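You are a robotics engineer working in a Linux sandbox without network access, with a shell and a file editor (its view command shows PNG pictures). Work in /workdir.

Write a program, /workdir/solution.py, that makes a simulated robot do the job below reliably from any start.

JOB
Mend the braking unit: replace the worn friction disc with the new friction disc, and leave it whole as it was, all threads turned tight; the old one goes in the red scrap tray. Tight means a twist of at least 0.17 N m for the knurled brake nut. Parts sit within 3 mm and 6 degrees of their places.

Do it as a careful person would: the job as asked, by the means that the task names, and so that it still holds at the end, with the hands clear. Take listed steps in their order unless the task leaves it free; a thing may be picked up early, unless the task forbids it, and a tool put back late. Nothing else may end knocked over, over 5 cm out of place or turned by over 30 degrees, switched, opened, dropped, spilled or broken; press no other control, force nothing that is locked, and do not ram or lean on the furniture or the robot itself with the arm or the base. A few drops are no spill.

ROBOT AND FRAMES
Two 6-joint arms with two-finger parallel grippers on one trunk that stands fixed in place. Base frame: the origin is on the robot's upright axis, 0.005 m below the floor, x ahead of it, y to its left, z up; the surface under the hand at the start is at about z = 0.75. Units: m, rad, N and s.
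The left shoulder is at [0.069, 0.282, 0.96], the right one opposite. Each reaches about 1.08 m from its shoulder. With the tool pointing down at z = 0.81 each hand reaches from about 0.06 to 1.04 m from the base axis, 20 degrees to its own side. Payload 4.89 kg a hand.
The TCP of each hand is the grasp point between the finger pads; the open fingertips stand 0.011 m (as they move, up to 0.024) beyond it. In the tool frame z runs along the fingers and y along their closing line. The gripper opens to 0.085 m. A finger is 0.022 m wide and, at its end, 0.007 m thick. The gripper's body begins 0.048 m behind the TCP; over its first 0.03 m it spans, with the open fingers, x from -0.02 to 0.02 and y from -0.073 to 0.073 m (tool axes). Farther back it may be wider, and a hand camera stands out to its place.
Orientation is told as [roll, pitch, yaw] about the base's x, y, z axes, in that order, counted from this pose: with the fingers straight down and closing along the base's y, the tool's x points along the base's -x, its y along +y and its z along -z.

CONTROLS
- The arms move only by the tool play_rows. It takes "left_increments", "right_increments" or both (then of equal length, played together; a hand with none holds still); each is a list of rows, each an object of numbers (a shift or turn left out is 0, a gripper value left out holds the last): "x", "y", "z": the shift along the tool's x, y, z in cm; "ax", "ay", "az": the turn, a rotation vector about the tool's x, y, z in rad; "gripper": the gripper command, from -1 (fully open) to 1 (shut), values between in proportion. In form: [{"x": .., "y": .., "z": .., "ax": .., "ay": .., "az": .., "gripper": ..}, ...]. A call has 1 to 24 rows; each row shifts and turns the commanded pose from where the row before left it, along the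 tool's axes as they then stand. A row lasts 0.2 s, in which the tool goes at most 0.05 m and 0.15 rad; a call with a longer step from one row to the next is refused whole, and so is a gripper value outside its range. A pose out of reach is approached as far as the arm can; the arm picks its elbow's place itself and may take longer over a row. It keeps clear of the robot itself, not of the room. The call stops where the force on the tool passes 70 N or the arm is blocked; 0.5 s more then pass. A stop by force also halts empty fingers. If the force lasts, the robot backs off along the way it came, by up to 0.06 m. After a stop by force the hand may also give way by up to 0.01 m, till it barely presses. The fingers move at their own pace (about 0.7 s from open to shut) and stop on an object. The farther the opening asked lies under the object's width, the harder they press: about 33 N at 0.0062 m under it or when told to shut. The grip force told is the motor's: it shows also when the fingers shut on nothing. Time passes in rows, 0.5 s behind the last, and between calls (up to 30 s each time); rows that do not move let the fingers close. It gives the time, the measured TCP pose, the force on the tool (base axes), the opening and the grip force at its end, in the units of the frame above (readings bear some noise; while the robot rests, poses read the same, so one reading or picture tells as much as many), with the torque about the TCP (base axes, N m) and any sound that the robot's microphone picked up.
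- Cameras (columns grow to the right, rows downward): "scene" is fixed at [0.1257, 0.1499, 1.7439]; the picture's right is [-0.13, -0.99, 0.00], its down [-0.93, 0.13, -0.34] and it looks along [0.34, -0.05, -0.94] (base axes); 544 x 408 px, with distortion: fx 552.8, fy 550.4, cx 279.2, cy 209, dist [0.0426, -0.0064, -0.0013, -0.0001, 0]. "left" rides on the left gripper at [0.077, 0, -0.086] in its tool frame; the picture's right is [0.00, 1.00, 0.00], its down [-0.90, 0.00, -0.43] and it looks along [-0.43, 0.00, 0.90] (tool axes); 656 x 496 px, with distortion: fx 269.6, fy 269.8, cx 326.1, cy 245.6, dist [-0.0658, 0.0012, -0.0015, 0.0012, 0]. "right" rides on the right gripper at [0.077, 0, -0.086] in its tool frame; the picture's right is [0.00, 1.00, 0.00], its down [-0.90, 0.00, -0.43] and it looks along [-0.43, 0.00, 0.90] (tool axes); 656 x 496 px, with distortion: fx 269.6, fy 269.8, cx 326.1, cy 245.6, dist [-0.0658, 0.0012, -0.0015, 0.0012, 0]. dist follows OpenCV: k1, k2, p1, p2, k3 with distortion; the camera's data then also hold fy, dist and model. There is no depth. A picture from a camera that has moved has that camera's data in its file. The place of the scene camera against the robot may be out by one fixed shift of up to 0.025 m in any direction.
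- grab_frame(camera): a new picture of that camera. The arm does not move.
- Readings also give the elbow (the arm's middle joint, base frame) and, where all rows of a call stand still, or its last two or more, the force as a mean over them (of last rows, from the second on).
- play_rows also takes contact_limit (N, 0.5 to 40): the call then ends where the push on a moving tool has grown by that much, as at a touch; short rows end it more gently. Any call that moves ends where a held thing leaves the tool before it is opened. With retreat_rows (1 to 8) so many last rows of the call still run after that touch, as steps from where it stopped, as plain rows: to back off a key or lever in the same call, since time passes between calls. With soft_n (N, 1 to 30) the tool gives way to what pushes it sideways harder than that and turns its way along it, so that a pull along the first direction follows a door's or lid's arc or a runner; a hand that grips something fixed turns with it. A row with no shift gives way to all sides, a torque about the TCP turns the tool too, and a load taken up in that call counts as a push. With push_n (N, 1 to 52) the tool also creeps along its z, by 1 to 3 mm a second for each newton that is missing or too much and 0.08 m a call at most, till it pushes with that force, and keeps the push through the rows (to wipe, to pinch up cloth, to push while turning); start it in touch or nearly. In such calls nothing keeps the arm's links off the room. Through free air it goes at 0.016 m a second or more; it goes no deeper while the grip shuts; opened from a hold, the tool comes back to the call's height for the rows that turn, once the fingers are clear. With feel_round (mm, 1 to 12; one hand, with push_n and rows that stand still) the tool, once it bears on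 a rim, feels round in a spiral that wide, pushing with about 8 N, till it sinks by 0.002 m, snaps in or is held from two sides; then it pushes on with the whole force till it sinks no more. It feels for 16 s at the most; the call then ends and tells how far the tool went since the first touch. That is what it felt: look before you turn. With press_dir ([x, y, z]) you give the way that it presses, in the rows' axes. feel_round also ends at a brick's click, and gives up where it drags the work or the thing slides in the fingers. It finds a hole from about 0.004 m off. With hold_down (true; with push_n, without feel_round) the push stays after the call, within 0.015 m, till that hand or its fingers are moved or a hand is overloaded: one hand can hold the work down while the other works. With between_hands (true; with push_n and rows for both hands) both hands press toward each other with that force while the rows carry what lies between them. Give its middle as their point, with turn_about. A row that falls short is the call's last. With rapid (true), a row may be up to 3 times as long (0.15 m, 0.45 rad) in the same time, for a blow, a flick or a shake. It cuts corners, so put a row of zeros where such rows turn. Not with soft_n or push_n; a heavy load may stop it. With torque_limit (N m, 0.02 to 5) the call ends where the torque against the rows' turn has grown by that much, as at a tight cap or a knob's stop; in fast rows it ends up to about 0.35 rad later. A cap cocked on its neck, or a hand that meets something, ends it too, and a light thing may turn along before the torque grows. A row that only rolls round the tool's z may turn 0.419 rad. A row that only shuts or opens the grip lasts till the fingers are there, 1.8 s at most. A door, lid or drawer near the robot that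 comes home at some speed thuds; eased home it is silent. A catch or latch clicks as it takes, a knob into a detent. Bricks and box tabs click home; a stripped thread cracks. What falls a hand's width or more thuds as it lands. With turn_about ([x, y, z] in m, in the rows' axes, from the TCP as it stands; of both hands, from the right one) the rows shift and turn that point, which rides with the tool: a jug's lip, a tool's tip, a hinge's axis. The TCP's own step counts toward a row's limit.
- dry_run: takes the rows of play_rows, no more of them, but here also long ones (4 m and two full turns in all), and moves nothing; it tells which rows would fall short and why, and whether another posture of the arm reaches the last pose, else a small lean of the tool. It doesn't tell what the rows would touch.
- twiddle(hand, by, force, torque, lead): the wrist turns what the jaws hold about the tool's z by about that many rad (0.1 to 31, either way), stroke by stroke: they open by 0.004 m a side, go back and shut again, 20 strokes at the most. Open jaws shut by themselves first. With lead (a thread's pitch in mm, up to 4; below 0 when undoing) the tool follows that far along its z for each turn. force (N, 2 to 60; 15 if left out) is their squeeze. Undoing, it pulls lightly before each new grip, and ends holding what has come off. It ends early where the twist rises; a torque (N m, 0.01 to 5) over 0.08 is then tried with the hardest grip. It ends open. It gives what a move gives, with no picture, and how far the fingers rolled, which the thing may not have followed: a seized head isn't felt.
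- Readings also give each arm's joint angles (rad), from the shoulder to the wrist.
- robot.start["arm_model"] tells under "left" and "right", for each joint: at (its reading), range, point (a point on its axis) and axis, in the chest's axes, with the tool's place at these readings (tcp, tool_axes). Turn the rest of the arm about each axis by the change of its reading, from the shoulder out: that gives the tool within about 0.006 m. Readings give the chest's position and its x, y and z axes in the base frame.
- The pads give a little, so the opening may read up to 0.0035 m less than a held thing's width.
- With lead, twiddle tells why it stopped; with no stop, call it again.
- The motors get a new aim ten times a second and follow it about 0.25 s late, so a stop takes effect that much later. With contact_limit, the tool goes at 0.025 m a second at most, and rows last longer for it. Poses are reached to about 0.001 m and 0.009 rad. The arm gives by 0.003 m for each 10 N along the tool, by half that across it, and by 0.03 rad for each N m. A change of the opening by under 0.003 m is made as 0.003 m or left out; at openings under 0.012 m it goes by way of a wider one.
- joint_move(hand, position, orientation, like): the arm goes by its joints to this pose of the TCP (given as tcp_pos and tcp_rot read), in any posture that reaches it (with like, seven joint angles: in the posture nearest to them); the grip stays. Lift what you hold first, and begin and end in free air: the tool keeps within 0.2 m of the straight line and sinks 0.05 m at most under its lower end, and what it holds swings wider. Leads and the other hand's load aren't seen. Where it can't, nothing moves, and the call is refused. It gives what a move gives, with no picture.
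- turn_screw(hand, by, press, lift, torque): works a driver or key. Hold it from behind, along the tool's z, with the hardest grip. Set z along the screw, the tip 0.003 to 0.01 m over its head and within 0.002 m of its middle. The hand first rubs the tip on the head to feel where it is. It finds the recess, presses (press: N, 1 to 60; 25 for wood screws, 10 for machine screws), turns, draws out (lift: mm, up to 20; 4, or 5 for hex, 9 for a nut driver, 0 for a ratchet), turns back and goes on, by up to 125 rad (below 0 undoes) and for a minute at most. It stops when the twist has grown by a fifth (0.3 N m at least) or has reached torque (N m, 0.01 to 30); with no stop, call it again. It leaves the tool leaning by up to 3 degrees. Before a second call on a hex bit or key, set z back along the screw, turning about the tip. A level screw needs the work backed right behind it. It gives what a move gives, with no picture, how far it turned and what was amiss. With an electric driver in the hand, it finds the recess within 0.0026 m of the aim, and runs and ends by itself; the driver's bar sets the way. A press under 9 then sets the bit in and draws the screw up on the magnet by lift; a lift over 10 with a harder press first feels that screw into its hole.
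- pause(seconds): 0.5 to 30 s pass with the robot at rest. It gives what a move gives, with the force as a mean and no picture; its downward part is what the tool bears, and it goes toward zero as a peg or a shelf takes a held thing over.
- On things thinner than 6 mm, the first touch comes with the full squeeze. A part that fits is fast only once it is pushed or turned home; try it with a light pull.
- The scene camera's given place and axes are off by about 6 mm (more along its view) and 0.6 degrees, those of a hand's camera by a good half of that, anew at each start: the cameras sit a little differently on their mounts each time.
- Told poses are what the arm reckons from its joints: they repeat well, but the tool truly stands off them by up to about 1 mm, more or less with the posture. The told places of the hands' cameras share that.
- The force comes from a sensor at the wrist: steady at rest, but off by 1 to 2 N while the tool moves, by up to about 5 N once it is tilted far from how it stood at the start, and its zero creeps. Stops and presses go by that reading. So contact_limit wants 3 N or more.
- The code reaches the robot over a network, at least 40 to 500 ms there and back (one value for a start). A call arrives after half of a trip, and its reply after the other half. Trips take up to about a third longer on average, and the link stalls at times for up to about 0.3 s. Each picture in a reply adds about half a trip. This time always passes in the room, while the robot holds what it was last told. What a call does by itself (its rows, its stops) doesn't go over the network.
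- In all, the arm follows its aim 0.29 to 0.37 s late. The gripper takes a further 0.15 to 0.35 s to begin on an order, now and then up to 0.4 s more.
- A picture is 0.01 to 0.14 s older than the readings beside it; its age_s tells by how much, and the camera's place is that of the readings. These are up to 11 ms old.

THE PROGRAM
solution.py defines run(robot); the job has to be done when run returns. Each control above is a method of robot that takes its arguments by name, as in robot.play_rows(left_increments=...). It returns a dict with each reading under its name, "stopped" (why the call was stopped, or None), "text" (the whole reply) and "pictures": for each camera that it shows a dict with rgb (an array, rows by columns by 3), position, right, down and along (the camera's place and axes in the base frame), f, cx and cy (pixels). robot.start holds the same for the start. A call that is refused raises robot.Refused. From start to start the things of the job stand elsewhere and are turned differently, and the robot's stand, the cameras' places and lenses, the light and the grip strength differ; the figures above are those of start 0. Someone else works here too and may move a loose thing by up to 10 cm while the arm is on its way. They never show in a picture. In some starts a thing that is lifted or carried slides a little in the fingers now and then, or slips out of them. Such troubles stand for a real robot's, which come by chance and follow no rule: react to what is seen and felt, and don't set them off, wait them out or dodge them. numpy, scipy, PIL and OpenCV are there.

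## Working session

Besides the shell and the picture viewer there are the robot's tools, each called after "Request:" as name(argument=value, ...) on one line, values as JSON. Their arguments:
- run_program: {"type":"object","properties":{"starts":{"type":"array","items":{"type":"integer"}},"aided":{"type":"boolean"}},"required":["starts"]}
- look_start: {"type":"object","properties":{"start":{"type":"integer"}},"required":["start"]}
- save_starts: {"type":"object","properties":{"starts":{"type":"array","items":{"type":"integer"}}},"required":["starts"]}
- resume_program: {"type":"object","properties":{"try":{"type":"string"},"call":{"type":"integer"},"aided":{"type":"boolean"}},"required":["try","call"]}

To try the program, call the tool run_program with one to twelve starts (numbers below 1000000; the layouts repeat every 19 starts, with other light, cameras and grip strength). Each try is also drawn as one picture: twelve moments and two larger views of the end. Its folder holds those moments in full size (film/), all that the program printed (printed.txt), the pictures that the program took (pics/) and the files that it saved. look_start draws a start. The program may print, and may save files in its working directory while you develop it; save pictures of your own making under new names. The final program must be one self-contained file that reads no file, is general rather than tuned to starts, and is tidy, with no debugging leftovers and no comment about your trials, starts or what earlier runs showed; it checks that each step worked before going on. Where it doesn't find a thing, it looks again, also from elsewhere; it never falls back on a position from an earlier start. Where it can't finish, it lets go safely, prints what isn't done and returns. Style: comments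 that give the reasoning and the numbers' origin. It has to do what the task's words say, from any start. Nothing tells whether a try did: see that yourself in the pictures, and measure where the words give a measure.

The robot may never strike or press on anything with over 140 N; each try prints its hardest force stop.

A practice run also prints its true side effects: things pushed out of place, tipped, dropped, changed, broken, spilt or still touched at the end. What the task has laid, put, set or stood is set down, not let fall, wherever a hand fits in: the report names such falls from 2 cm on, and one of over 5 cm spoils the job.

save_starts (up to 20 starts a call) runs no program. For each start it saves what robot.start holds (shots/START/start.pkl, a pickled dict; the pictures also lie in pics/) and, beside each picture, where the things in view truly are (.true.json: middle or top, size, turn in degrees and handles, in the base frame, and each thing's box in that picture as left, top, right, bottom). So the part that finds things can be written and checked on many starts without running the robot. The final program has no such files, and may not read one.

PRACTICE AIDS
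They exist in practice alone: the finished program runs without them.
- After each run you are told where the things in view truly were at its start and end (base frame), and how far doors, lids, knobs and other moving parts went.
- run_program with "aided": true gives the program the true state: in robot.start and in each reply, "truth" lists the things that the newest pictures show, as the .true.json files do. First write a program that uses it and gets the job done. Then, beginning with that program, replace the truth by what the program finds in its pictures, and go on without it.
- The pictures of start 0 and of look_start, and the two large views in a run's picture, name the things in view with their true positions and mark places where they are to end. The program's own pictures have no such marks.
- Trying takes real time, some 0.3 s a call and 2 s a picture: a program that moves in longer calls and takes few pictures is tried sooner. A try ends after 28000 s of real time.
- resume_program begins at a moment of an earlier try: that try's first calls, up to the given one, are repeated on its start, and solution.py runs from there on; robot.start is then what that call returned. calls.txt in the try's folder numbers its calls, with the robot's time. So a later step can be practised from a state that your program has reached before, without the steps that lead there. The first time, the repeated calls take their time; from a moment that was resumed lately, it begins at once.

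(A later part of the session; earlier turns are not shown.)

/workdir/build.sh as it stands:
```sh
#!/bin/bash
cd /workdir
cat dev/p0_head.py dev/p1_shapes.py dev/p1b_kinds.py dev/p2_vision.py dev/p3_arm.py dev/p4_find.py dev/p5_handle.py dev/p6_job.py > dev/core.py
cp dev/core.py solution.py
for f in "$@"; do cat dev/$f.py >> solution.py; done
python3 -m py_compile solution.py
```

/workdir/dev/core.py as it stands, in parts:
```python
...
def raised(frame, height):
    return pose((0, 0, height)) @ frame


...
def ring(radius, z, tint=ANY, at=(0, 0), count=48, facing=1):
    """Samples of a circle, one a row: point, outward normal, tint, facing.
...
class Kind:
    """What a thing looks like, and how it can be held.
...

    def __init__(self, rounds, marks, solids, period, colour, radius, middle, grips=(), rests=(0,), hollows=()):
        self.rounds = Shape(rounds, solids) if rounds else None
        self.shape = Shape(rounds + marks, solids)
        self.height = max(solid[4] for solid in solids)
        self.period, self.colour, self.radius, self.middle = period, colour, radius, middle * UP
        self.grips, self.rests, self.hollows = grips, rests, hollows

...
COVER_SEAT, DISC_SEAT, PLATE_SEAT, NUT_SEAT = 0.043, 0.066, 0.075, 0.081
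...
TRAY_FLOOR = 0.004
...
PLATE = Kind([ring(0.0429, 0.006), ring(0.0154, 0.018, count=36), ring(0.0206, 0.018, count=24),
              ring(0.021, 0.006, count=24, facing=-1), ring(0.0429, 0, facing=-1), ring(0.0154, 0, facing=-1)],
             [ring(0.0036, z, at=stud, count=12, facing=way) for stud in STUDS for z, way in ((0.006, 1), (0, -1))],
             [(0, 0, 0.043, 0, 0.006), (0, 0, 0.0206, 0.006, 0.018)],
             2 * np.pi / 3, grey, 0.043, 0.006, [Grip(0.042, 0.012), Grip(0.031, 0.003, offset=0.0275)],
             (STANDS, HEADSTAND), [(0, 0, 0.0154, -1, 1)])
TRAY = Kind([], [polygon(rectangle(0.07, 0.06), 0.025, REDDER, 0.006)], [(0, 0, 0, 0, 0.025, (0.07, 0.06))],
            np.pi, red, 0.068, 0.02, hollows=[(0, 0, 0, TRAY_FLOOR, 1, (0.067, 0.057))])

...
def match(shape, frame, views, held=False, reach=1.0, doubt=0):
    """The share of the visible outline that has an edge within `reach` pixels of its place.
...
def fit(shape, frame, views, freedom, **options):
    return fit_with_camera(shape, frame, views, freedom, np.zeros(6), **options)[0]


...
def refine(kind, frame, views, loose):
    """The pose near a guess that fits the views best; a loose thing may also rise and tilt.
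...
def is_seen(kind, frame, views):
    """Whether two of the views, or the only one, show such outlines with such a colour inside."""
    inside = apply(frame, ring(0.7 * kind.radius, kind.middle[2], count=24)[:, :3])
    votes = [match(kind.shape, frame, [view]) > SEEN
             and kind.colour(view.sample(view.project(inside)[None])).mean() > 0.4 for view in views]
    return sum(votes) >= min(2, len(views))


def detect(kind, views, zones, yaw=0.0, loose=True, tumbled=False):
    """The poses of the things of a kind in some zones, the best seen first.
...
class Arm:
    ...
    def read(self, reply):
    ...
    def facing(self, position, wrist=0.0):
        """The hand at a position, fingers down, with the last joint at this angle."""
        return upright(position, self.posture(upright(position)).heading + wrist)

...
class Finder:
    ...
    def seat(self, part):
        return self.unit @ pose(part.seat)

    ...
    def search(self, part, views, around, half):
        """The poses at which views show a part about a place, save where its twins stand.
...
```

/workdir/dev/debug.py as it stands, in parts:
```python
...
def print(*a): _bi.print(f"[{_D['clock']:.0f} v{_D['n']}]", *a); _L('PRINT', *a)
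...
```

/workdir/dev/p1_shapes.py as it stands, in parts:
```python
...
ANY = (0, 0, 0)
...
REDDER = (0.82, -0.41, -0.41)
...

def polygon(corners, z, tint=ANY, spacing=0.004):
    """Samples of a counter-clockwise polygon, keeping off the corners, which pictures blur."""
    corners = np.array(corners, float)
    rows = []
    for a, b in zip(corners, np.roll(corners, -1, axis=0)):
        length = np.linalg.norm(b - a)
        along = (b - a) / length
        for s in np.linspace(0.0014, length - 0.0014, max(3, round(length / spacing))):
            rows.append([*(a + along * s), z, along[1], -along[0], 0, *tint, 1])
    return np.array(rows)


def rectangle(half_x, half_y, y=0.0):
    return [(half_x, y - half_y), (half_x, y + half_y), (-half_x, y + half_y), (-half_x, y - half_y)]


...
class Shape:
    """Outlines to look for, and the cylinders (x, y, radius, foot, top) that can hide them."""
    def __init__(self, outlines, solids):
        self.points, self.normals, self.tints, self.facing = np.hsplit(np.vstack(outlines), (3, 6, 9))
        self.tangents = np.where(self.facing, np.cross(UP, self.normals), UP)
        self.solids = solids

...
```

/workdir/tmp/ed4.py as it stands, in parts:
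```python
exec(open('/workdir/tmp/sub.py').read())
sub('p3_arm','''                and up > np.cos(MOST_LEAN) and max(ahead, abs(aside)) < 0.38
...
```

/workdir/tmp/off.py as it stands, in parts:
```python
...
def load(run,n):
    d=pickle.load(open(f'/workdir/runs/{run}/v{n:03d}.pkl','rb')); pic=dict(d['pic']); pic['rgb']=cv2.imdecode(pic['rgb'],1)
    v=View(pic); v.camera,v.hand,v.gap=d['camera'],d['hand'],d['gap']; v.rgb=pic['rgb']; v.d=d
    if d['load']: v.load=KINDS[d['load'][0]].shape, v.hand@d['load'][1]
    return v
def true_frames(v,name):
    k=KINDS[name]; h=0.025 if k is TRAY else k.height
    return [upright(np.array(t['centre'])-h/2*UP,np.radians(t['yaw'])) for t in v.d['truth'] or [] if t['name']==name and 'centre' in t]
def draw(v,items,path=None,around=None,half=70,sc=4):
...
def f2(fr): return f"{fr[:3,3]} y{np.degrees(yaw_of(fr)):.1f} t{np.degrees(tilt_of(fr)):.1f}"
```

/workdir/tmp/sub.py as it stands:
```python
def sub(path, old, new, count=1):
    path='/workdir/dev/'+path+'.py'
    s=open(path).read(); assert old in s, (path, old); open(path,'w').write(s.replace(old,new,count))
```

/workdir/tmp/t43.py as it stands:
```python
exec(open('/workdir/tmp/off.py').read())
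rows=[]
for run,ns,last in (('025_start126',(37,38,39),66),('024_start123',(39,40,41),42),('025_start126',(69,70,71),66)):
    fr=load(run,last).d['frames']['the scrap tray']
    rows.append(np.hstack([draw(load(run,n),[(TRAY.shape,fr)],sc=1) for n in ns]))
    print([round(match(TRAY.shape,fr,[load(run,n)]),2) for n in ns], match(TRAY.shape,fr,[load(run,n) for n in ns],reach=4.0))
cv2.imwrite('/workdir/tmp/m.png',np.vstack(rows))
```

```bash
cd /workdir && rm -rf dev_bak26 && cp -r dev dev_bak26 && cat > tmp/e.py <<'E'
exec(open('/workdir/tmp/sub.py').read())
sub('p1_shapes','def polygon(corners, z, tint=ANY, spacing=0.004):','def polygon(corners, z, tint=ANY, spacing=0.004, facing=1):')
sub('p1_shapes','0, *tint, 1])','0, *tint, facing])')
open('/workdir/dev/p1_shapes.py','a').write('''

class Box(Shape):
    """A box of one colour shows only where it ends: at the rims of its far walls and the feet of its near ones."""

    def outline(self, eye):
        index = np.flatnonzero(self.facing[:, 0] * ((eye - self.points) * self.normals).sum(1) < 0)
        return index, self.normals[index]
''')
sub('p1b_kinds','''    def __init__(self, rounds, marks, solids, period, colour, radius, middle, grips=(), rests=(0,), hollows=()):
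        self.rounds = Shape(rounds, solids) if rounds else None
        self.shape = Shape(rounds + marks, solids)''','''    def __init__(self, rounds, marks, solids, period, colour, radius, middle,
                 grips=(), rests=(0,), hollows=(), shape=Shape):
        self.rounds = Shape(rounds, solids) if rounds else None
        self.shape = shape(rounds + marks, solids)''')
sub('p1b_kinds','''TRAY = Kind([], [polygon(rectangle(0.07, 0.06), 0.025, REDDER, 0.006)], [(0, 0, 0, 0, 0.025, (0.07, 0.06))],
            np.pi, red, 0.068, 0.02, hollows=[(0, 0, 0, TRAY_FLOOR, 1, (0.067, 0.057))])''',
'''TRAY = Kind([], [polygon(rectangle(0.07, 0.06), z, REDDER, 0.006, way) for z, way in ((0.025, 1), (0, -1))],
            [(0, 0, 0, 0, 0.025, (0.07, 0.06))],
            np.pi, red, 0.068, 0.02, hollows=[(0, 0, 0, TRAY_FLOOR, 1, (0.067, 0.057))], shape=Box)''')
E
python3 tmp/e.py && ./build.sh && python3 tmp/t43.py && cat > tmp/t44.py <<'E'
exec(open('/workdir/tmp/off.py').read())
import re,time
# replay every tray search / inspection of the logged runs with the present model
out=[]
for r in sorted(glob.glob('/workdir/runs/0[12][0-9]_start*/log.txt')):
    name=r.split('/')[-2]
    if int(name[:3]) not in (17,23,24,25): continue
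    vs=[]
    for l in open(r):
        m=re.search(r"view v(\d+) (.*)",l)
        if m: vs.append(int(m[1])); ctx=m[2]
        if re.search(r'\] inspect the scrap tray',l):
            V=[load(name,n) for n in vs[-3:]]; g=V[0].d['frames']['the scrap tray']
            if g is None: g=last
            fr=refine(TRAY,g,V,loose=True); q=[round(match(TRAY.shape,fr,[v]),2) for v in V]
            t=true_frames(V[1],'red scrap tray')
            if min(q)<0.87 or t: print(name,vs[-1],'inspect',is_seen(TRAY,fr,V),f2(fr),q,(fr[:3,3]-t[0][:3,3])*1e3 if t else '',flush=True)
        elif re.search(r'\] search the scrap tray',l) and 'survey' in ctx:
            V=[load(name,n) for n in vs[-2:]]; c=(V[0].hand[:2,3]+V[1].hand[:2,3])/2
            f=detect(TRAY,V,[((*c,V[0].d['table']),0.45,(0,))])
            if f: last=f[0]
            q=[[round(match(TRAY.shape,x,[v]),2) for v in V] for x in f]
            if len(f)!=1 or min(q[0])<0.8: print(name,vs[-1],'survey',q,'was',l.strip()[-60:],flush=True)
E
timeout 550 python3 tmp/t44.py
```

```text
[0.47, 0.15, 0.7] 0.8525345622119815
[0.61, 0.38, 0.63] 0.7773109243697479
[0.47, 0.15, 0.7] 0.847926267281106
017_start100 14 survey [[0.82, 0.76]] was [('[ 0.5362 -0.2946  0.7498] y80.8 t0.0', [0.85, 0.57], '')]
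017_start101 14 survey [[0.91, 0.7]] was [('[ 0.6351 -0.1747  0.7372] y59.8 t2.2', [0.91, 0.91], '')]
017_start101 17 inspect True [ 0.6348 -0.1734  0.7387] y59.8 t0.0 [0.9, 0.66, 0.92] 
017_start101 45 inspect True [ 0.6348 -0.1734  0.7386] y59.8 t0.0 [0.81, 0.66, 0.93] 
017_start102 14 survey [[0.77, 0.91]] was ('[ 0.5306 -0.1485  0.7498] y-89.2 t0.0', [0.77, 0.81], '')]
017_start103 17 inspect True [ 0.7372 -0.1841  0.7461] y39.8 t0.0 [0.83, 0.66, 0.92] 
017_start103 41 inspect True [ 0.7372 -0.184   0.7461] y39.8 t0.0 [0.92, 0.66, 0.7] 
017_start104 14 survey [[0.9, 0.77]] was ('[ 0.9048 -0.1025  0.7508] y-69.7 t0.0', [0.87, 0.73], '')]
017_start104 17 inspect True [ 0.9072 -0.1024  0.7484] y-69.3 t0.0 [0.69, 0.41, 0.63] 
017_start104 36 inspect True [ 0.9079 -0.1029  0.7505] y-69.8 t3.9 [0.35, 0.6, 0.69] 
017_start105 14 survey [] was [83] search the scrap tray []
017_start105 16 survey [[0.73, 0.91]] was [('[ 0.5664 -0.1092  0.7439] y-91.3 t0.0', [0.8, 0.62], '')]
017_start106 14 survey [] was [('[ 0.7912 -0.172   0.755 ] y-74.2 t0.0', [0.72, 0.7], '')]
017_start106 17 inspect False [ 0.575  -0.1112  0.7385] y-97.4 t0.0 [0.2, 0.0, 0.08] 
017_start106 38 inspect False [ 0.7934 -0.1715  0.7524] y-74.4 t0.0 [0.78, 0.41, 0.54] 
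017_start107 14 survey [[0.58, 0.95]] was ('[ 0.9216 -0.1504  0.7608] y-59.5 t0.0', [0.68, 0.69], '')]
017_start107 17 inspect True [ 0.9284 -0.1546  0.7552] y-59.7 t3.4 [0.53, 0.57, 0.77] 
017_start107 36 inspect True [ 0.9285 -0.1543  0.7553] y-59.8 t3.5 [0.57, 0.45, 0.71] 
017_start108 17 inspect True [ 0.6308 -0.1343  0.7402] y45.0 t0.0 [0.92, 0.66, 0.92] 
017_start108 65 inspect True [ 0.6308 -0.1344  0.7402] y45.0 t0.0 [0.88, 0.66, 0.78] 
017_start108 69 inspect True [ 0.6309 -0.1343  0.74  ] y45.1 t0.0 [0.91, 0.67, 0.91] 
017_start109 14 survey [] was [86] search the scrap tray []
017_start109 16 survey [[0.8, 0.79]] was [('[ 0.7207 -0.2236  0.7413] y72.2 t0.0', [0.71, 0.74], '')]
017_start109 19 inspect True [ 0.7193 -0.2238  0.7427] y72.3 t0.0 [0.91, 0.66, 0.91] 
017_start109 38 inspect True [ 0.7192 -0.2239  0.7427] y72.2 t0.0 [0.9, 0.66, 0.9] 
017_start113 14 survey [] was [('[ 0.6173 -0.1948  0.7336] y34.7 t0.0', [0.91, 0.62], '')]
017_start113 17 inspect False [ 0.7292 -0.2276  0.7393] y59.2 t0.0 [0.01, 0.0, 0.03] 
017_start113 39 inspect True [ 0.6162 -0.1964  0.7337] y34.7 t0.0 [0.94, 0.66, 0.74] 
017_start115 17 inspect True [ 0.565  -0.0404  0.7466] y-59.5 t0.0 [0.91, 0.91, 0.66] 
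017_start115 36 inspect True [ 0.565  -0.0402  0.7463] y-59.6 t0.0 [0.66, 0.91, 0.92] 
023_start58 20 inspect True [ 0.5665 -0.0401  0.7528] y-59.7 t0.0 [0.88, 0.91, 0.92] [ 1.493  -0.1096  0.3193]
023_start58 54 inspect True [ 0.5662 -0.0403  0.7526] y-59.7 t0.0 [0.9, 0.91, 0.92] [ 1.2168 -0.2886  0.126 ]
023_start58 58 inspect True [ 0.5665 -0.0402  0.7528] y-59.7 t0.0 [0.92, 0.91, 0.9] [ 1.4732 -0.1996  0.2562]
023_start61 17 survey [[0.85, 0.77]] was ', [0.72, 0.6], 'ERR [-0.2  0.1  0.9] yaw -0.1 truetilt 0')]
023_start61 20 inspect True [ 0.5416 -0.2031  0.7455] y88.6 t0.0 [0.9, 0.91, 0.91] [ 0.6125 -0.1334 -0.9676]
023_start61 57 inspect True [ 0.5415 -0.2031  0.7454] y-91.4 t0.0 [0.9, 0.91, 0.91] [ 0.5492 -0.0524 -1.0642]
023_start61 61 inspect True [ 0.5417 -0.2031  0.7454] y-91.3 t0.0 [0.91, 0.91, 0.91] [ 0.6683 -0.1291 -1.081 ]
023_start67 17 survey [[0.79, 0.72]] was , [0.78, 0.56], 'ERR [-3.3  3.9  2.4] yaw -0.4 truetilt 0')]
023_start67 20 inspect True [ 0.5677 -0.109   0.7432] y-91.2 t0.0 [0.91, 0.92, 0.92] [-0.2977  1.0282 -1.3286]
023_start67 66 inspect True [ 0.5678 -0.1089  0.7431] y-91.2 t0.0 [0.91, 0.92, 0.91] [-0.2333  1.067  -1.3947]
023_start67 70 inspect True [ 0.5679 -0.1088  0.743 ] y-91.2 t0.0 [0.91, 0.92, 0.91] [-0.1154  1.1799 -1.5318]
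023_start73 17 survey [[0.69, 0.81]] was ', [0.72, 0.72], 'ERR [-0.6  0.1 -0.7] yaw 0.3 truetilt 0')]
023_start73 20 inspect True [ 0.5899 -0.19    0.7416] y74.5 t0.0 [0.9, 0.81, 0.91] [-0.0529  0.0306 -0.8709]
023_start73 48 inspect True [ 0.5897 -0.19    0.7417] y74.4 t0.0 [0.91, 0.66, 0.91] [-0.3181  0.0498 -0.8439]
023_start73 52 inspect True [ 0.59   -0.1899  0.7416] y74.5 t0.0 [0.92, 0.84, 0.92] [-0.0124  0.0916 -0.881 ]
023_start74 20 inspect True [ 0.5337 -0.2049  0.7462] y86.7 t0.0 [0.91, 0.92, 0.91] [-0.2857  0.1187 -1.302 ]
023_start74 62 inspect True [ 0.5338 -0.2048  0.7463] y86.7 t0.0 [0.91, 0.91, 0.91] [-0.2009  0.2361 -1.2458]
023_start74 66 inspect True [ 0.5339 -0.2049  0.7464] y86.7 t0.0 [0.91, 0.91, 0.91] [-0.1186  0.0903 -1.1074]
023_start76 17 survey [[0.9, 0.69]] was ', [0.83, 0.74], 'ERR [ 1.2 -0.  -1.4] yaw 0.5 truetilt 0')]
023_start76 20 inspect True [ 0.5872 -0.1447  0.7469] y-81.6 t0.0 [0.9, 0.91, 0.91] [ 1.1521 -0.6638 -1.6299]
023_start76 48 inspect True [ 0.5873 -0.1445  0.7469] y-81.6 t0.0 [0.8, 0.91, 0.92] [ 1.2521 -0.5088 -1.6435]
023_start76 52 inspect True [ 0.5873 -0.1445  0.7469] y-81.6 t0.0 [0.9, 0.91, 0.91] [ 1.2921 -0.5053 -1.5623]
023_start77 20 inspect True [ 0.5648 -0.0403  0.7514] y-59.8 t0.0 [0.78, 0.92, 0.92] [-0.235  -0.3356 -1.0824]
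023_start77 59 inspect True [ 0.5648 -0.0403  0.7516] y-59.8 t0.0 [0.66, 0.91, 0.88] [-0.2101 -0.3105 -0.909 ]
023_start77 63 inspect True [ 0.5648 -0.0404  0.7514] y-59.8 t0.0 [0.66, 0.91, 0.92] [-0.2295 -0.4392 -1.1315]
023_start81 17 survey [[0.82, 0.77]] was , [0.59, 0.77], 'ERR [-2.8  2.4  2.9] yaw -0.3 truetilt 0')]
023_start81 20 inspect True [ 0.5369 -0.2951  0.7389] y80.7 t0.0 [0.91, 0.92, 0.91] [-0.091  -0.0653 -0.6087]
023_start81 48 inspect True [ 0.537  -0.2951  0.7389] y80.7 t0.0 [0.91, 0.92, 0.91] [-0.0458 -0.1431 -0.5707]
023_start81 52 inspect True [ 0.5368 -0.2952  0.739 ] y80.7 t0.0 [0.91, 0.92, 0.91] [-0.1762 -0.2387 -0.5216]
023_start84 21 survey [[0.71, 0.79]] was ', [0.9, 0.78], 'ERR [-0.6  1.  -2.1] yaw -0.6 truetilt 0')]
023_start84 24 inspect True [ 0.7369 -0.1839  0.7404] y39.6 t0.0 [0.91, 0.66, 0.92] [-0.1115  0.1429 -1.0887]
023_start84 81 inspect True [ 0.7389 -0.1828  0.7404] y38.8 t0.0 [0.92, 0.66, 0.91] [-0.0518  0.2213 -1.1213]
023_start84 85 inspect True [ 0.7387 -0.1828  0.7402] y38.8 t0.0 [0.91, 0.66, 0.91] [-0.2527  0.2287 -1.2877]
023_start86 17 survey [[0.76, 0.67]] was [102] search the scrap tray []
023_start86 19 survey [[0.74, 0.93]] was .0', [0.74, 0.66], 'ERR [1.6 1.  0.8] yaw -0.2 truetilt 0')]
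023_start86 22 inspect True [ 0.5689 -0.1104  0.738 ] y-91.0 t0.0 [0.9, 0.92, 0.92] [ 0.8745 -0.3902 -0.4659]
023_start86 59 inspect True [ 0.5688 -0.1104  0.738 ] y89.0 t0.0 [0.92, 0.92, 0.9] [ 0.7796 -0.444  -0.4858]
023_start86 63 inspect True [ 0.5688 -0.1104  0.738 ] y89.0 t0.0 [0.91, 0.92, 0.88] [ 0.7736 -0.4108 -0.4599]
023_start86 74 inspect True [ 0.5689 -0.1104  0.7379] y89.0 t0.0 [0.85, 0.92, 0.91] [ 0.8817 -0.4251 -0.6238]
023_start93 17 survey [[0.91, 0.74]] was , [0.82, 0.74], 'ERR [-0.2  1.   4.3] yaw -0.9 truetilt 0')]
023_start93 20 inspect True [ 0.5361 -0.2042  0.7476] y86.5 t0.0 [0.9, 0.92, 0.91] [2.0719 0.7737 0.1357]
023_start93 54 inspect True [ 0.5359 -0.2043  0.7474] y86.4 t0.0 [0.87, 0.91, 0.91] [ 1.9034  0.7116 -0.0908]
023_start93 58 inspect True [ 0.536  -0.2042  0.7474] y86.5 t0.0 [0.76, 0.92, 0.91] [ 2.0321  0.7645 -0.0886]
023_start94 17 survey [[0.93, 0.66]] was ', [0.91, 0.71], 'ERR [ 0.8  0.5 -0.6] yaw 0.0 truetilt 0')]
023_start94 20 inspect True [ 0.6145 -0.1971  0.7362] y34.9 t0.0 [0.92, 0.67, 0.92] [-0.5173 -0.0719 -1.3333]
023_start94 54 inspect True [ 0.6147 -0.1972  0.7358] y34.9 t0.0 [0.9, 0.77, 0.92] [-0.3328 -0.187  -1.686 ]
023_start94 58 inspect True [ 0.6146 -0.1972  0.736 ] y34.9 t0.0 [0.92, 0.88, 0.92] [-0.3962 -0.2046 -1.4505]
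024_start110 17 survey [[0.67, 0.91]] was  [('[ 0.6733 -0.1552  0.7455] y70.7 t1.9', [0.88, 0.9], '')]
024_start110 20 inspect True [ 0.6736 -0.1556  0.745 ] y70.6 t0.0 [0.88, 0.66, 0.92] 
024_start110 39 inspect True [ 0.6734 -0.1559  0.7447] y70.7 t0.0 [0.92, 0.66, 0.92] 
024_start111 17 survey [[0.65, 0.79]] was  [('[ 0.5899 -0.1887  0.7547] y74.1 t0.0', [0.7, 0.78], '')]
024_start111 20 inspect True [ 0.5901 -0.1893  0.7539] y74.3 t0.0 [0.91, 0.79, 0.92] 
024_start111 39 inspect True [ 0.5901 -0.1894  0.7538] y74.3 t0.0 [0.91, 0.71, 0.92] 
024_start114 17 survey [[0.9, 0.79]] was ('[ 0.5838 -0.1428  0.7498] y-82.1 t0.0', [0.72, 0.73], '')]
024_start116 20 inspect True [ 0.603  -0.14    0.7541] y66.9 t0.0 [0.92, 0.66, 0.92] 
024_start116 39 inspect True [ 0.6031 -0.14    0.7539] y66.9 t0.0 [0.92, 0.66, 0.92] 
024_start117 17 survey [[0.91, 0.71]] was  [('[ 0.6172 -0.1867  0.7521] y56.2 t0.0', [0.91, 0.7], '')]
024_start117 20 inspect True [ 0.6169 -0.1869  0.7523] y56.1 t0.0 [0.92, 0.73, 0.91] 
024_start117 39 inspect True [ 0.617  -0.1869  0.7523] y56.1 t0.0 [0.91, 0.68, 0.91] 
024_start118 17 survey [[0.81, 0.74]] was ('[ 0.5399 -0.2035  0.7346] y-91.1 t1.9', [0.84, 0.78], '')]
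024_start118 20 inspect True [ 0.5406 -0.2035  0.736 ] y-90.8 t0.0 [0.73, 0.91, 0.88] 
024_start119 17 survey [[0.73, 0.72]] was [('[ 0.5351 -0.2938  0.7514] y80.2 t0.0', [0.68, 0.64], '')]
024_start119 43 inspect True [ 0.5372 -0.2971  0.7491] y81.0 t0.0 [0.88, 0.87, 0.86] 
024_start120 20 inspect True [ 0.6355 -0.1739  0.7364] y59.7 t0.0 [0.7, 0.66, 0.73] 
024_start120 39 inspect True [ 0.6353 -0.1738  0.7364] y59.8 t0.0 [0.73, 0.66, 0.71] 
024_start122 21 survey [[0.8, 0.78]] was y [('[ 0.7377 -0.1845  0.7382] y40.3 t2.5', [0.9, 0.7], '')]
024_start122 24 inspect True [ 0.7366 -0.1842  0.7385] y40.0 t0.0 [0.91, 0.66, 0.87] 
024_start122 49 inspect True [ 0.7367 -0.1842  0.7384] y40.0 t0.0 [0.93, 0.66, 0.91] 
024_start123 20 inspect False [ 0.9072 -0.1024  0.7365] y-69.5 t0.0 [0.66, 0.41, 0.42] 
024_start123 41 inspect False [ 0.9081 -0.1041  0.7357] y-69.4 t0.0 [0.21, 0.48, 0.84] 
025_start124 17 survey [[0.8, 0.68]] was [92] search the scrap tray []
025_start125 17 survey [] was [('[ 0.7937 -0.1707  0.7377] y-74.2 t3.1', [0.68, 0.9], '')]
025_start125 20 inspect False [ 0.5741 -0.1098  0.7489] y-39.7 t0.0 [0.01, 0.0, 0.0] 
025_start125 39 inspect True [ 0.7938 -0.1708  0.7378] y-74.1 t0.0 [0.46, 0.65, 0.88] 
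025_start126 17 survey [[0.62, 0.94]] was ('[ 0.9262 -0.1536  0.7508] y-59.6 t4.1', [0.72, 0.88], '')]
025_start126 20 inspect True [ 0.9291 -0.1551  0.7506] y-59.7 t3.7 [0.77, 0.56, 0.63] 
025_start126 39 inspect True [ 0.9294 -0.1552  0.7503] y-59.6 t3.4 [0.56, 0.4, 0.76] 
025_start126 41 survey [[0.59, 0.83]] was [511] search the scrap tray []
025_start126 43 survey [[0.68, 0.92]] was ('[ 0.9298 -0.1545  0.7481] y-59.0 t3.0', [0.72, 0.83], '')]
025_start126 46 inspect True [ 0.9294 -0.1551  0.7504] y-59.6 t3.3 [0.62, 0.43, 0.73] 
025_start126 48 survey [[0.63, 0.93]] was ('[ 0.9272 -0.154   0.7498] y-59.4 t4.2', [0.72, 0.81], '')]
025_start126 51 inspect True [ 0.9295 -0.1551  0.7501] y-59.7 t3.1 [0.77, 0.44, 0.62] 
025_start126 53 survey [[0.74, 0.8]] was ('[ 0.9291 -0.1544  0.7496] y-59.0 t2.3', [0.66, 0.86], '')]
025_start126 56 inspect True [ 0.9292 -0.1551  0.7504] y-59.7 t3.3 [0.62, 0.38, 0.76] 
025_start126 58 survey [] was [590] search the scrap tray []
025_start126 60 survey [] was [597] search the scrap tray []
025_start126 62 survey [] was [ 0.9225 -0.1523  0.7509] y-160.5 t22.5', [0.72, 0.61], '')]
025_start126 65 inspect True [ 0.9294 -0.1549  0.7507] y-59.7 t3.4 [0.59, 0.44, 0.72] 
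025_start127 20 inspect True [ 0.6311 -0.1338  0.7381] y45.6 t0.0 [0.86, 0.66, 0.7] 
025_start127 39 inspect True [ 0.6311 -0.1339  0.7381] y45.6 t0.0 [0.7, 0.66, 0.91] 
025_start128 17 survey [[0.64, 0.7]] was [99] search the scrap tray []
025_start128 19 survey [[0.79, 0.8]] was [('[ 0.7199 -0.2222  0.743 ] y72.0 t0.0', [0.78, 0.74], '')]
025_start128 22 inspect True [ 0.7197 -0.2233  0.7442] y71.9 t0.0 [0.88, 0.66, 0.7] 
025_start128 41 inspect True [ 0.7198 -0.2232  0.7441] y71.9 t0.0 [0.91, 0.66, 0.73] 
025_start129 17 survey [[0.7, 0.88]] was  [('[ 0.6727 -0.1552  0.7385] y70.7 t0.0', [0.77, 0.9], '')]
025_start129 20 inspect True [ 0.6737 -0.1557  0.7373] y70.7 t0.0 [0.91, 0.66, 0.92] 
025_start129 39 inspect True [ 0.6736 -0.1557  0.7375] y70.7 t0.0 [0.87, 0.66, 0.73] 
025_start130 17 survey [[0.74, 0.8]] was [('[ 0.5914 -0.1894  0.7358] y74.2 t2.0', [0.73, 0.74], '')]
025_start130 20 inspect True [ 0.5904 -0.1891  0.7368] y74.2 t0.0 [0.9, 0.84, 0.91] 
025_start130 39 inspect True [ 0.5903 -0.189   0.7368] y74.2 t0.0 [0.91, 0.66, 0.9] 
025_start131 17 survey [[0.82, 0.74]] was [('[ 0.5312 -0.204   0.742 ] y86.4 t0.0', [0.82, 0.75], '')]
025_start132 17 survey [[0.93, 0.66]] was [('[ 0.6162 -0.197   0.7433] y35.0 t0.0', [0.91, 0.66], '')]
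025_start132 42 inspect True [ 0.6146 -0.1975  0.742 ] y35.0 t0.0 [0.93, 0.69, 0.92] 
025_start132 46 inspect True [ 0.6101 -0.203   0.7424] y36.1 t0.0 [0.84, 0.6, 0.81] 
025_start134 20 inspect True [ 0.5646 -0.0401  0.7394] y-59.8 t0.0 [0.92, 0.91, 0.73] 
025_start134 48 inspect True [ 0.5645 -0.0402  0.7394] y-59.8 t0.0 [0.92, 0.91, 0.66] 
025_start141 17 survey [[0.81, 0.79]] was [('[ 0.7374 -0.1841  0.7361] y39.0 t2.7', [0.87, 0.71], '')]
025_start141 20 inspect True [ 0.7369 -0.1841  0.7388] y39.4 t0.0 [0.92, 0.66, 0.91] 
025_start141 55 inspect True [ 0.737  -0.1842  0.7385] y39.4 t0.0 [0.88, 0.67, 0.93] 
```

```bash
cd /workdir && cat > tmp/t45.py <<'E'
exec(open('/workdir/tmp/off.py').read())
T=[]
for run,n in (('024_start123',61),('025_start133',59),('017_start109',34),('019_start57',34),('020_start74',46),('020_start71',88)):
    v=load(run,n); seat=raised(v.d['unit'],PLATE_SEAT); fr=fit(PLATE.shape,seat,[v],[0.003,0.003,0,0,0,0.1],reaches=(5,3,2,1.5))
    T.append(draw(v,[(PLATE.shape,fr)],around=seat[:3,3],half=85,sc=3))
cv2.imwrite('/workdir/tmp/m2.png',np.vstack([np.hstack(T[:3]),np.hstack(T[3:])]))
E
python3 tmp/t45.py
```

```text
(no output)
```

View /workdir/tmp/m2.png

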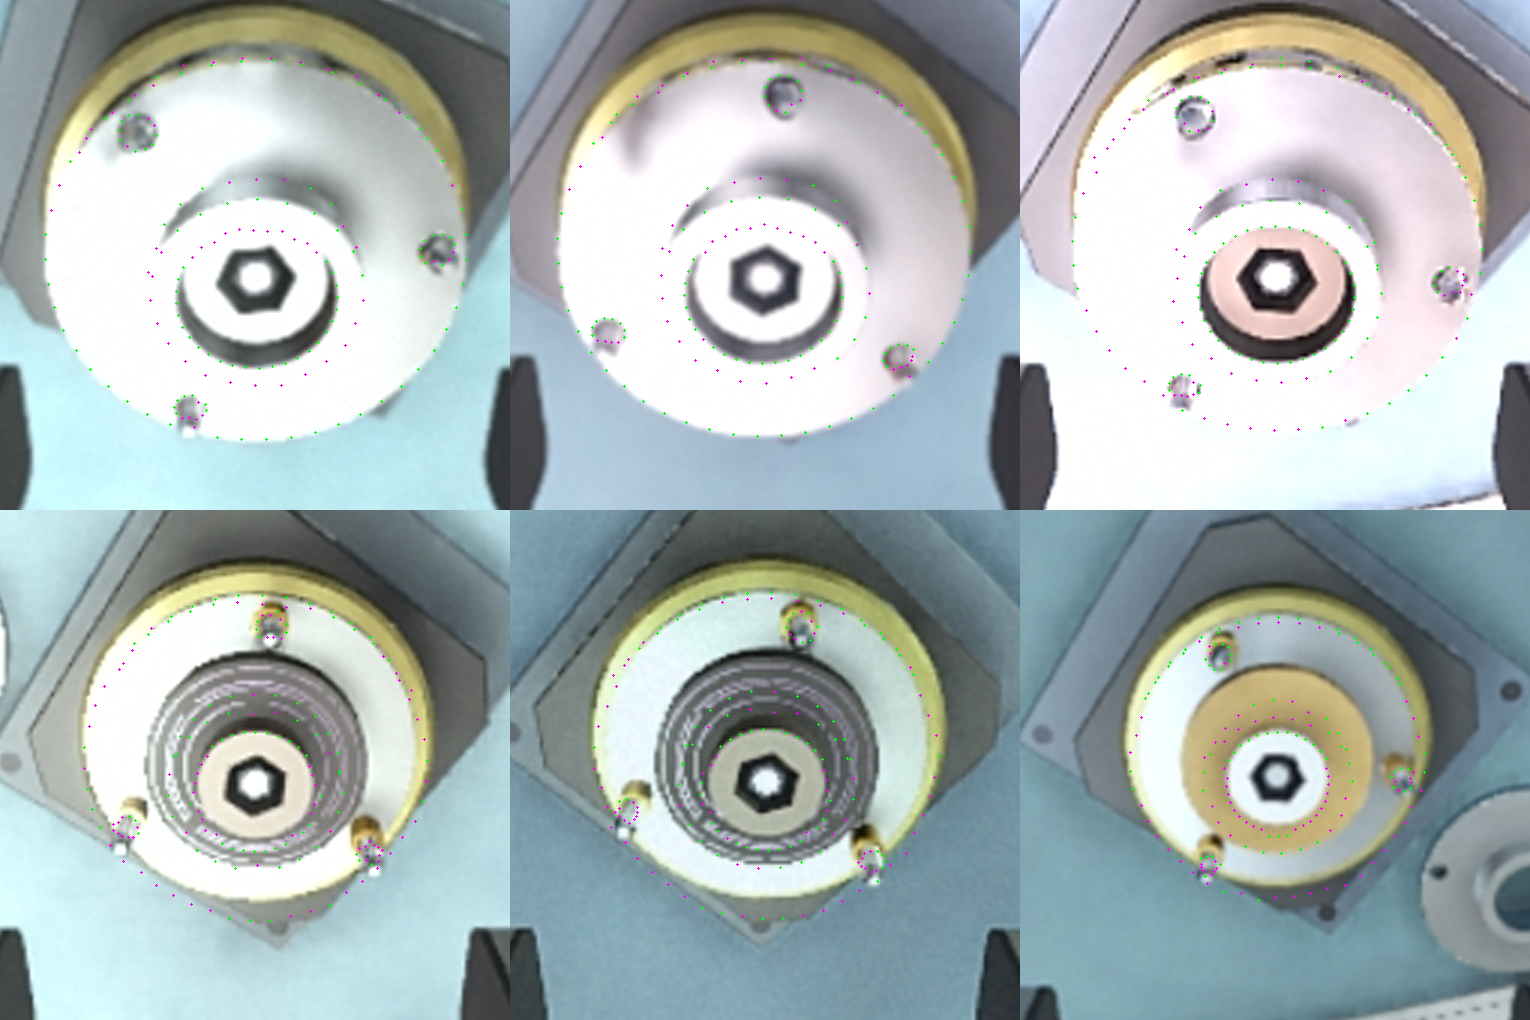

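```bash
cd /workdir && cat > tmp/t46.py <<'E'
exec(open('/workdir/tmp/off.py').read())
T=[];V=[]
for run,ns,last in (('025_start126',(37,38,39),66),('024_start123',(39,40,41),42),('025_start125',(37,38,39),40),('024_start120',(37,38,39),40)):
    fr=load(run,last).d['frames']['the scrap tray']
    for n in ns:
        v=load(run,n); V.append((v,fr))
        if n<=ns[1] and len(T)<6: T.append(draw(v,[(TRAY.shape,fr)],around=fr[:3,3],half=100,sc=3))
cv2.imwrite('/workdir/tmp/m2.png',np.vstack([np.hstack(T[:3]),np.hstack(T[3:])]))
for inset in (0,0.001,0.002,0.003,0.004):
    row=[]
    for z in (0,0.001,0.002,0.003,0.004,0.006):
        s=Box([polygon(rectangle(0.07,0.06),0.025,REDDER,0.006),polygon(rectangle(0.07-inset,0.06-inset),z,REDDER,0.006,-1)],[])
        q=[match(s,fr,[v]) for v,fr in V]; row.append('%.2f/%.2f'%(np.mean(q),min(q)))
    print(inset,row)
E
python3 tmp/t46.py
```

```text
0 ['0.57/0.15', '0.57/0.15', '0.58/0.15', '0.58/0.15', '0.60/0.15', '0.67/0.42']
0.001 ['0.69/0.15', '0.71/0.15', '0.72/0.17', '0.75/0.19', '0.82/0.50', '0.83/0.60']
0.002 ['0.74/0.25', '0.76/0.31', '0.79/0.55', '0.78/0.65', '0.77/0.61', '0.69/0.44']
0.003 ['0.71/0.43', '0.70/0.43', '0.67/0.43', '0.65/0.41', '0.62/0.41', '0.59/0.30']
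0.004 ['0.64/0.41', '0.62/0.41', '0.61/0.40', '0.58/0.26', '0.59/0.30', '0.61/0.40']
```

View /workdir/tmp/m2.png

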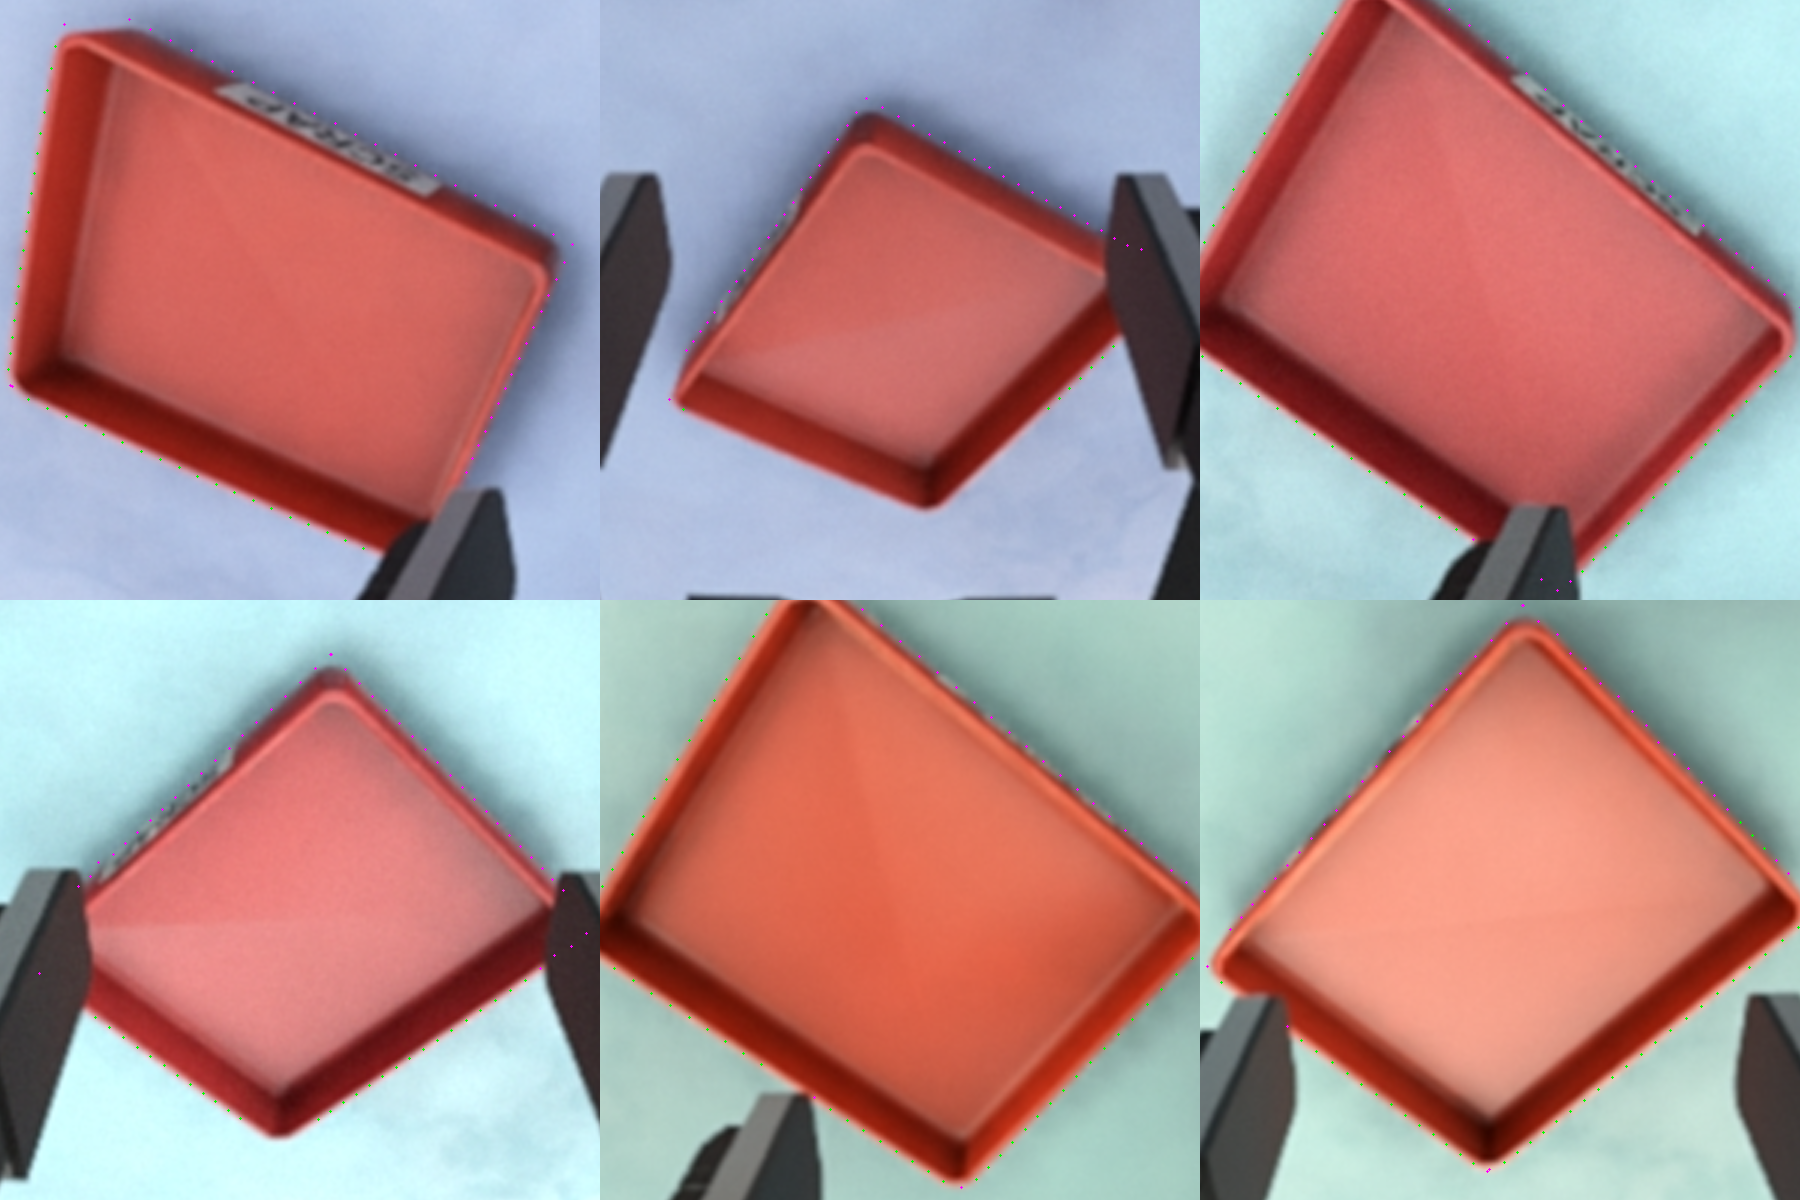

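```bash
cd /workdir && cat > tmp/e.py <<'E'
exec(open('/workdir/tmp/sub.py').read())
sub('p1b_kinds','''TRAY = Kind([], [polygon(rectangle(0.07, 0.06), z, REDDER, 0.006, way) for z, way in ((0.025, 1), (0, -1))],
''','''TRAY = Kind([], [polygon(rectangle(0.07, 0.06), 0.025, REDDER, 0.006),
                 polygon(rectangle(0.069, 0.059), 0.005, REDDER, 0.006, facing=-1)],    # its foot is rounded
''')
E
python3 tmp/e.py && ./build.sh && cat > tmp/t44.py <<'E'
exec(open('/workdir/tmp/off.py').read())
import re,time
Q=[];E=[];SV=[]
for r in sorted(glob.glob('/workdir/runs/0[12][0-9]_start*/log.txt')):
    name=r.split('/')[-2]
    if int(name[:3]) not in (17,23,24,25): continue
    vs=[]
    for l in open(r):
        m=re.search(r"view v(\d+) (.*)",l)
        if m: vs.append(int(m[1])); ctx=m[2]
        if re.search(r'\] inspect the scrap tray',l):
            V=[load(name,n) for n in vs[-3:]]; g=V[0].d['frames']['the scrap tray']
            if g is None: g=last
            fr=refine(TRAY,g,V,loose=True); q=[round(match(TRAY.shape,fr,[v]),2) for v in V]; Q.append(sorted(q))
            t=true_frames(V[1],'red scrap tray')
            if t: E.append((fr[:3,3]-t[0][:3,3])*1e3)
            if sorted(q)[1]<0.82: print(name,vs[-1],'inspect',is_seen(TRAY,fr,V),f2(fr),q,flush=True)
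        elif re.search(r'\] search the scrap tray',l) and 'survey' in ctx:
            V=[load(name,n) for n in vs[-2:]]; c=(V[0].hand[:2,3]+V[1].hand[:2,3])/2
            f=detect(TRAY,V,[((*c,V[0].d['table']),0.45,(0,))])
            if f: last=f[0]
            q=[[round(match(TRAY.shape,x,[v]),2) for v in V] for x in f]; SV.append((len(f),'[]' not in l))
            if len(f)!=1 or min(q[0])<0.68: print(name,vs[-1],'survey',q,'was',l.strip()[-40:],flush=True)
print(np.min(Q,0),np.median(Q,0),np.abs(E).max(0),np.sum(SV,0),len(SV))
E
timeout 550 python3 tmp/t44.py
```

```text
017_start104 17 inspect True [ 0.9074 -0.1025  0.7485] y-69.4 t0.0 [0.92, 0.68, 0.74]
017_start104 36 inspect True [ 0.9076 -0.1025  0.7483] y-69.4 t0.0 [0.77, 0.73, 0.87]
017_start107 17 inspect True [ 0.928  -0.1539  0.7536] y-59.3 t0.0 [0.81, 0.67, 0.91]
023_start86 17 survey [[0.81, 0.66]] was [102] search the scrap tray []
023_start86 63 inspect True [ 0.5683 -0.1103  0.7382] y89.0 t0.0 [0.74, 0.92, 0.78]
023_start94 54 inspect True [ 0.6144 -0.197   0.7359] y34.9 t0.0 [0.77, 0.92, 0.71]
024_start123 20 inspect True [ 0.9072 -0.1023  0.7364] y-69.5 t0.0 [0.88, 0.72, 0.54]
024_start123 41 inspect True [ 0.9073 -0.1022  0.736 ] y-69.5 t0.0 [0.73, 0.72, 0.85]
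025_start126 58 survey [] was [590] search the scrap tray []
025_start126 60 survey [] was [597] search the scrap tray []
025_start126 62 survey [] was 7509] y-160.5 t22.5', [0.72, 0.61], '')]
[0.54 0.72 0.85] [0.9  0.91 0.92] [1.9072 1.22   1.606 ] [57 52] 60
```

```bash
cd /workdir && cat > tmp/t47.py <<'E'
exec(open('/workdir/tmp/off.py').read())
S=pickle.load(open('/workdir/tmp/seated.pkl','rb'))
RIM=Shape([ring(0.0289,0.009)],[])
for k,a in S.items():
    if 'plate' not in k[0]: continue
    R=[]
    for q,mm,deg,name,n in a:
        v=load(name,n); u=v.d['unit']; seat=raised(u,PLATE_SEAT); fr=fit(PLATE.shape,seat,[v],[0.003,0.003,0,0,0,0.1],reaches=(5,3,2,1.5))
        R.append((q,match(RIM,raised(u,DISC_SEAT),[v],reach=2.0),name[:3]+'/'+name[9:],n))
    R.sort(key=lambda x:x[1],reverse=k[1]=='True')
    print(k,len(R)); print('  ',['%.2f rim %.2f %s:%d'%x for x in R[:(5 if k[1]=='True' else 12)]], 'median rim',np.median([x[1] for x in R]))
    if k[1]=='False': print('   max q with rim<0.5',max([x for x in R if x[1]<0.5],default=None))
E
python3 tmp/t47.py
```

```text
('the pressure plate', 'True', "['take_off', 'locate_unit']") 90
   ['0.78 rim 0.60 015/44:32', '0.79 rim 0.56 020/56:43', '0.83 rim 0.52 024/117:35', '0.86 rim 0.50 015/41:55', '0.82 rim 0.46 017/108:61'] median rim 0.25
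('the pressure plate', 'False', "['install', 'locate_unit']") 28
   ['0.24 rim 0.44 023/73:117', '0.26 rim 0.46 023/73:128', '0.30 rim 0.79 023/76:86', '0.33 rim 0.96 015/38:74', '0.32 rim 0.96 023/58:143', '0.40 rim 0.98 019/57:119', '0.37 rim 0.98 019/59:130', '0.40 rim 0.98 019/62:111', '0.36 rim 0.98 019/66:74', '0.39 rim 0.98 019/71:140', '0.33 rim 0.98 019/72:83', '0.39 rim 0.98 020/56:94'] median rim 0.9791666666666666
   max q with rim<0.5 (0.26011560693641617, 0.4583333333333333, '023/73', 128)
('the pressure plate', 'True', "['attempt', 'install']") 70
   ['0.80 rim 0.62 017/108:89', '0.79 rim 0.56 015/44:73', '0.76 rim 0.46 019/59:143', '0.72 rim 0.46 023/58:152', '0.83 rim 0.46 024/110:59'] median rim 0.23958333333333331
('the pressure plate', 'False', "['take_off', 'locate_unit']") 66
   ['0.23 rim 0.17 020/67:55', '0.25 rim 0.31 023/67:46', '0.21 rim 0.35 023/58:43', '0.31 rim 0.40 020/69:40', '0.29 rim 0.44 020/71:39', '0.28 rim 0.60 023/94:43', '0.35 rim 0.65 019/72:34', '0.38 rim 0.67 016/57:46', '0.44 rim 0.67 023/74:46', '0.40 rim 0.75 015/44:34', '0.37 rim 0.77 020/61:46', '0.46 rim 0.77 023/76:37'] median rim 0.9583333333333334
   max q with rim<0.5 (0.30994152046783624, 0.3958333333333333, '020/69', 40)
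```

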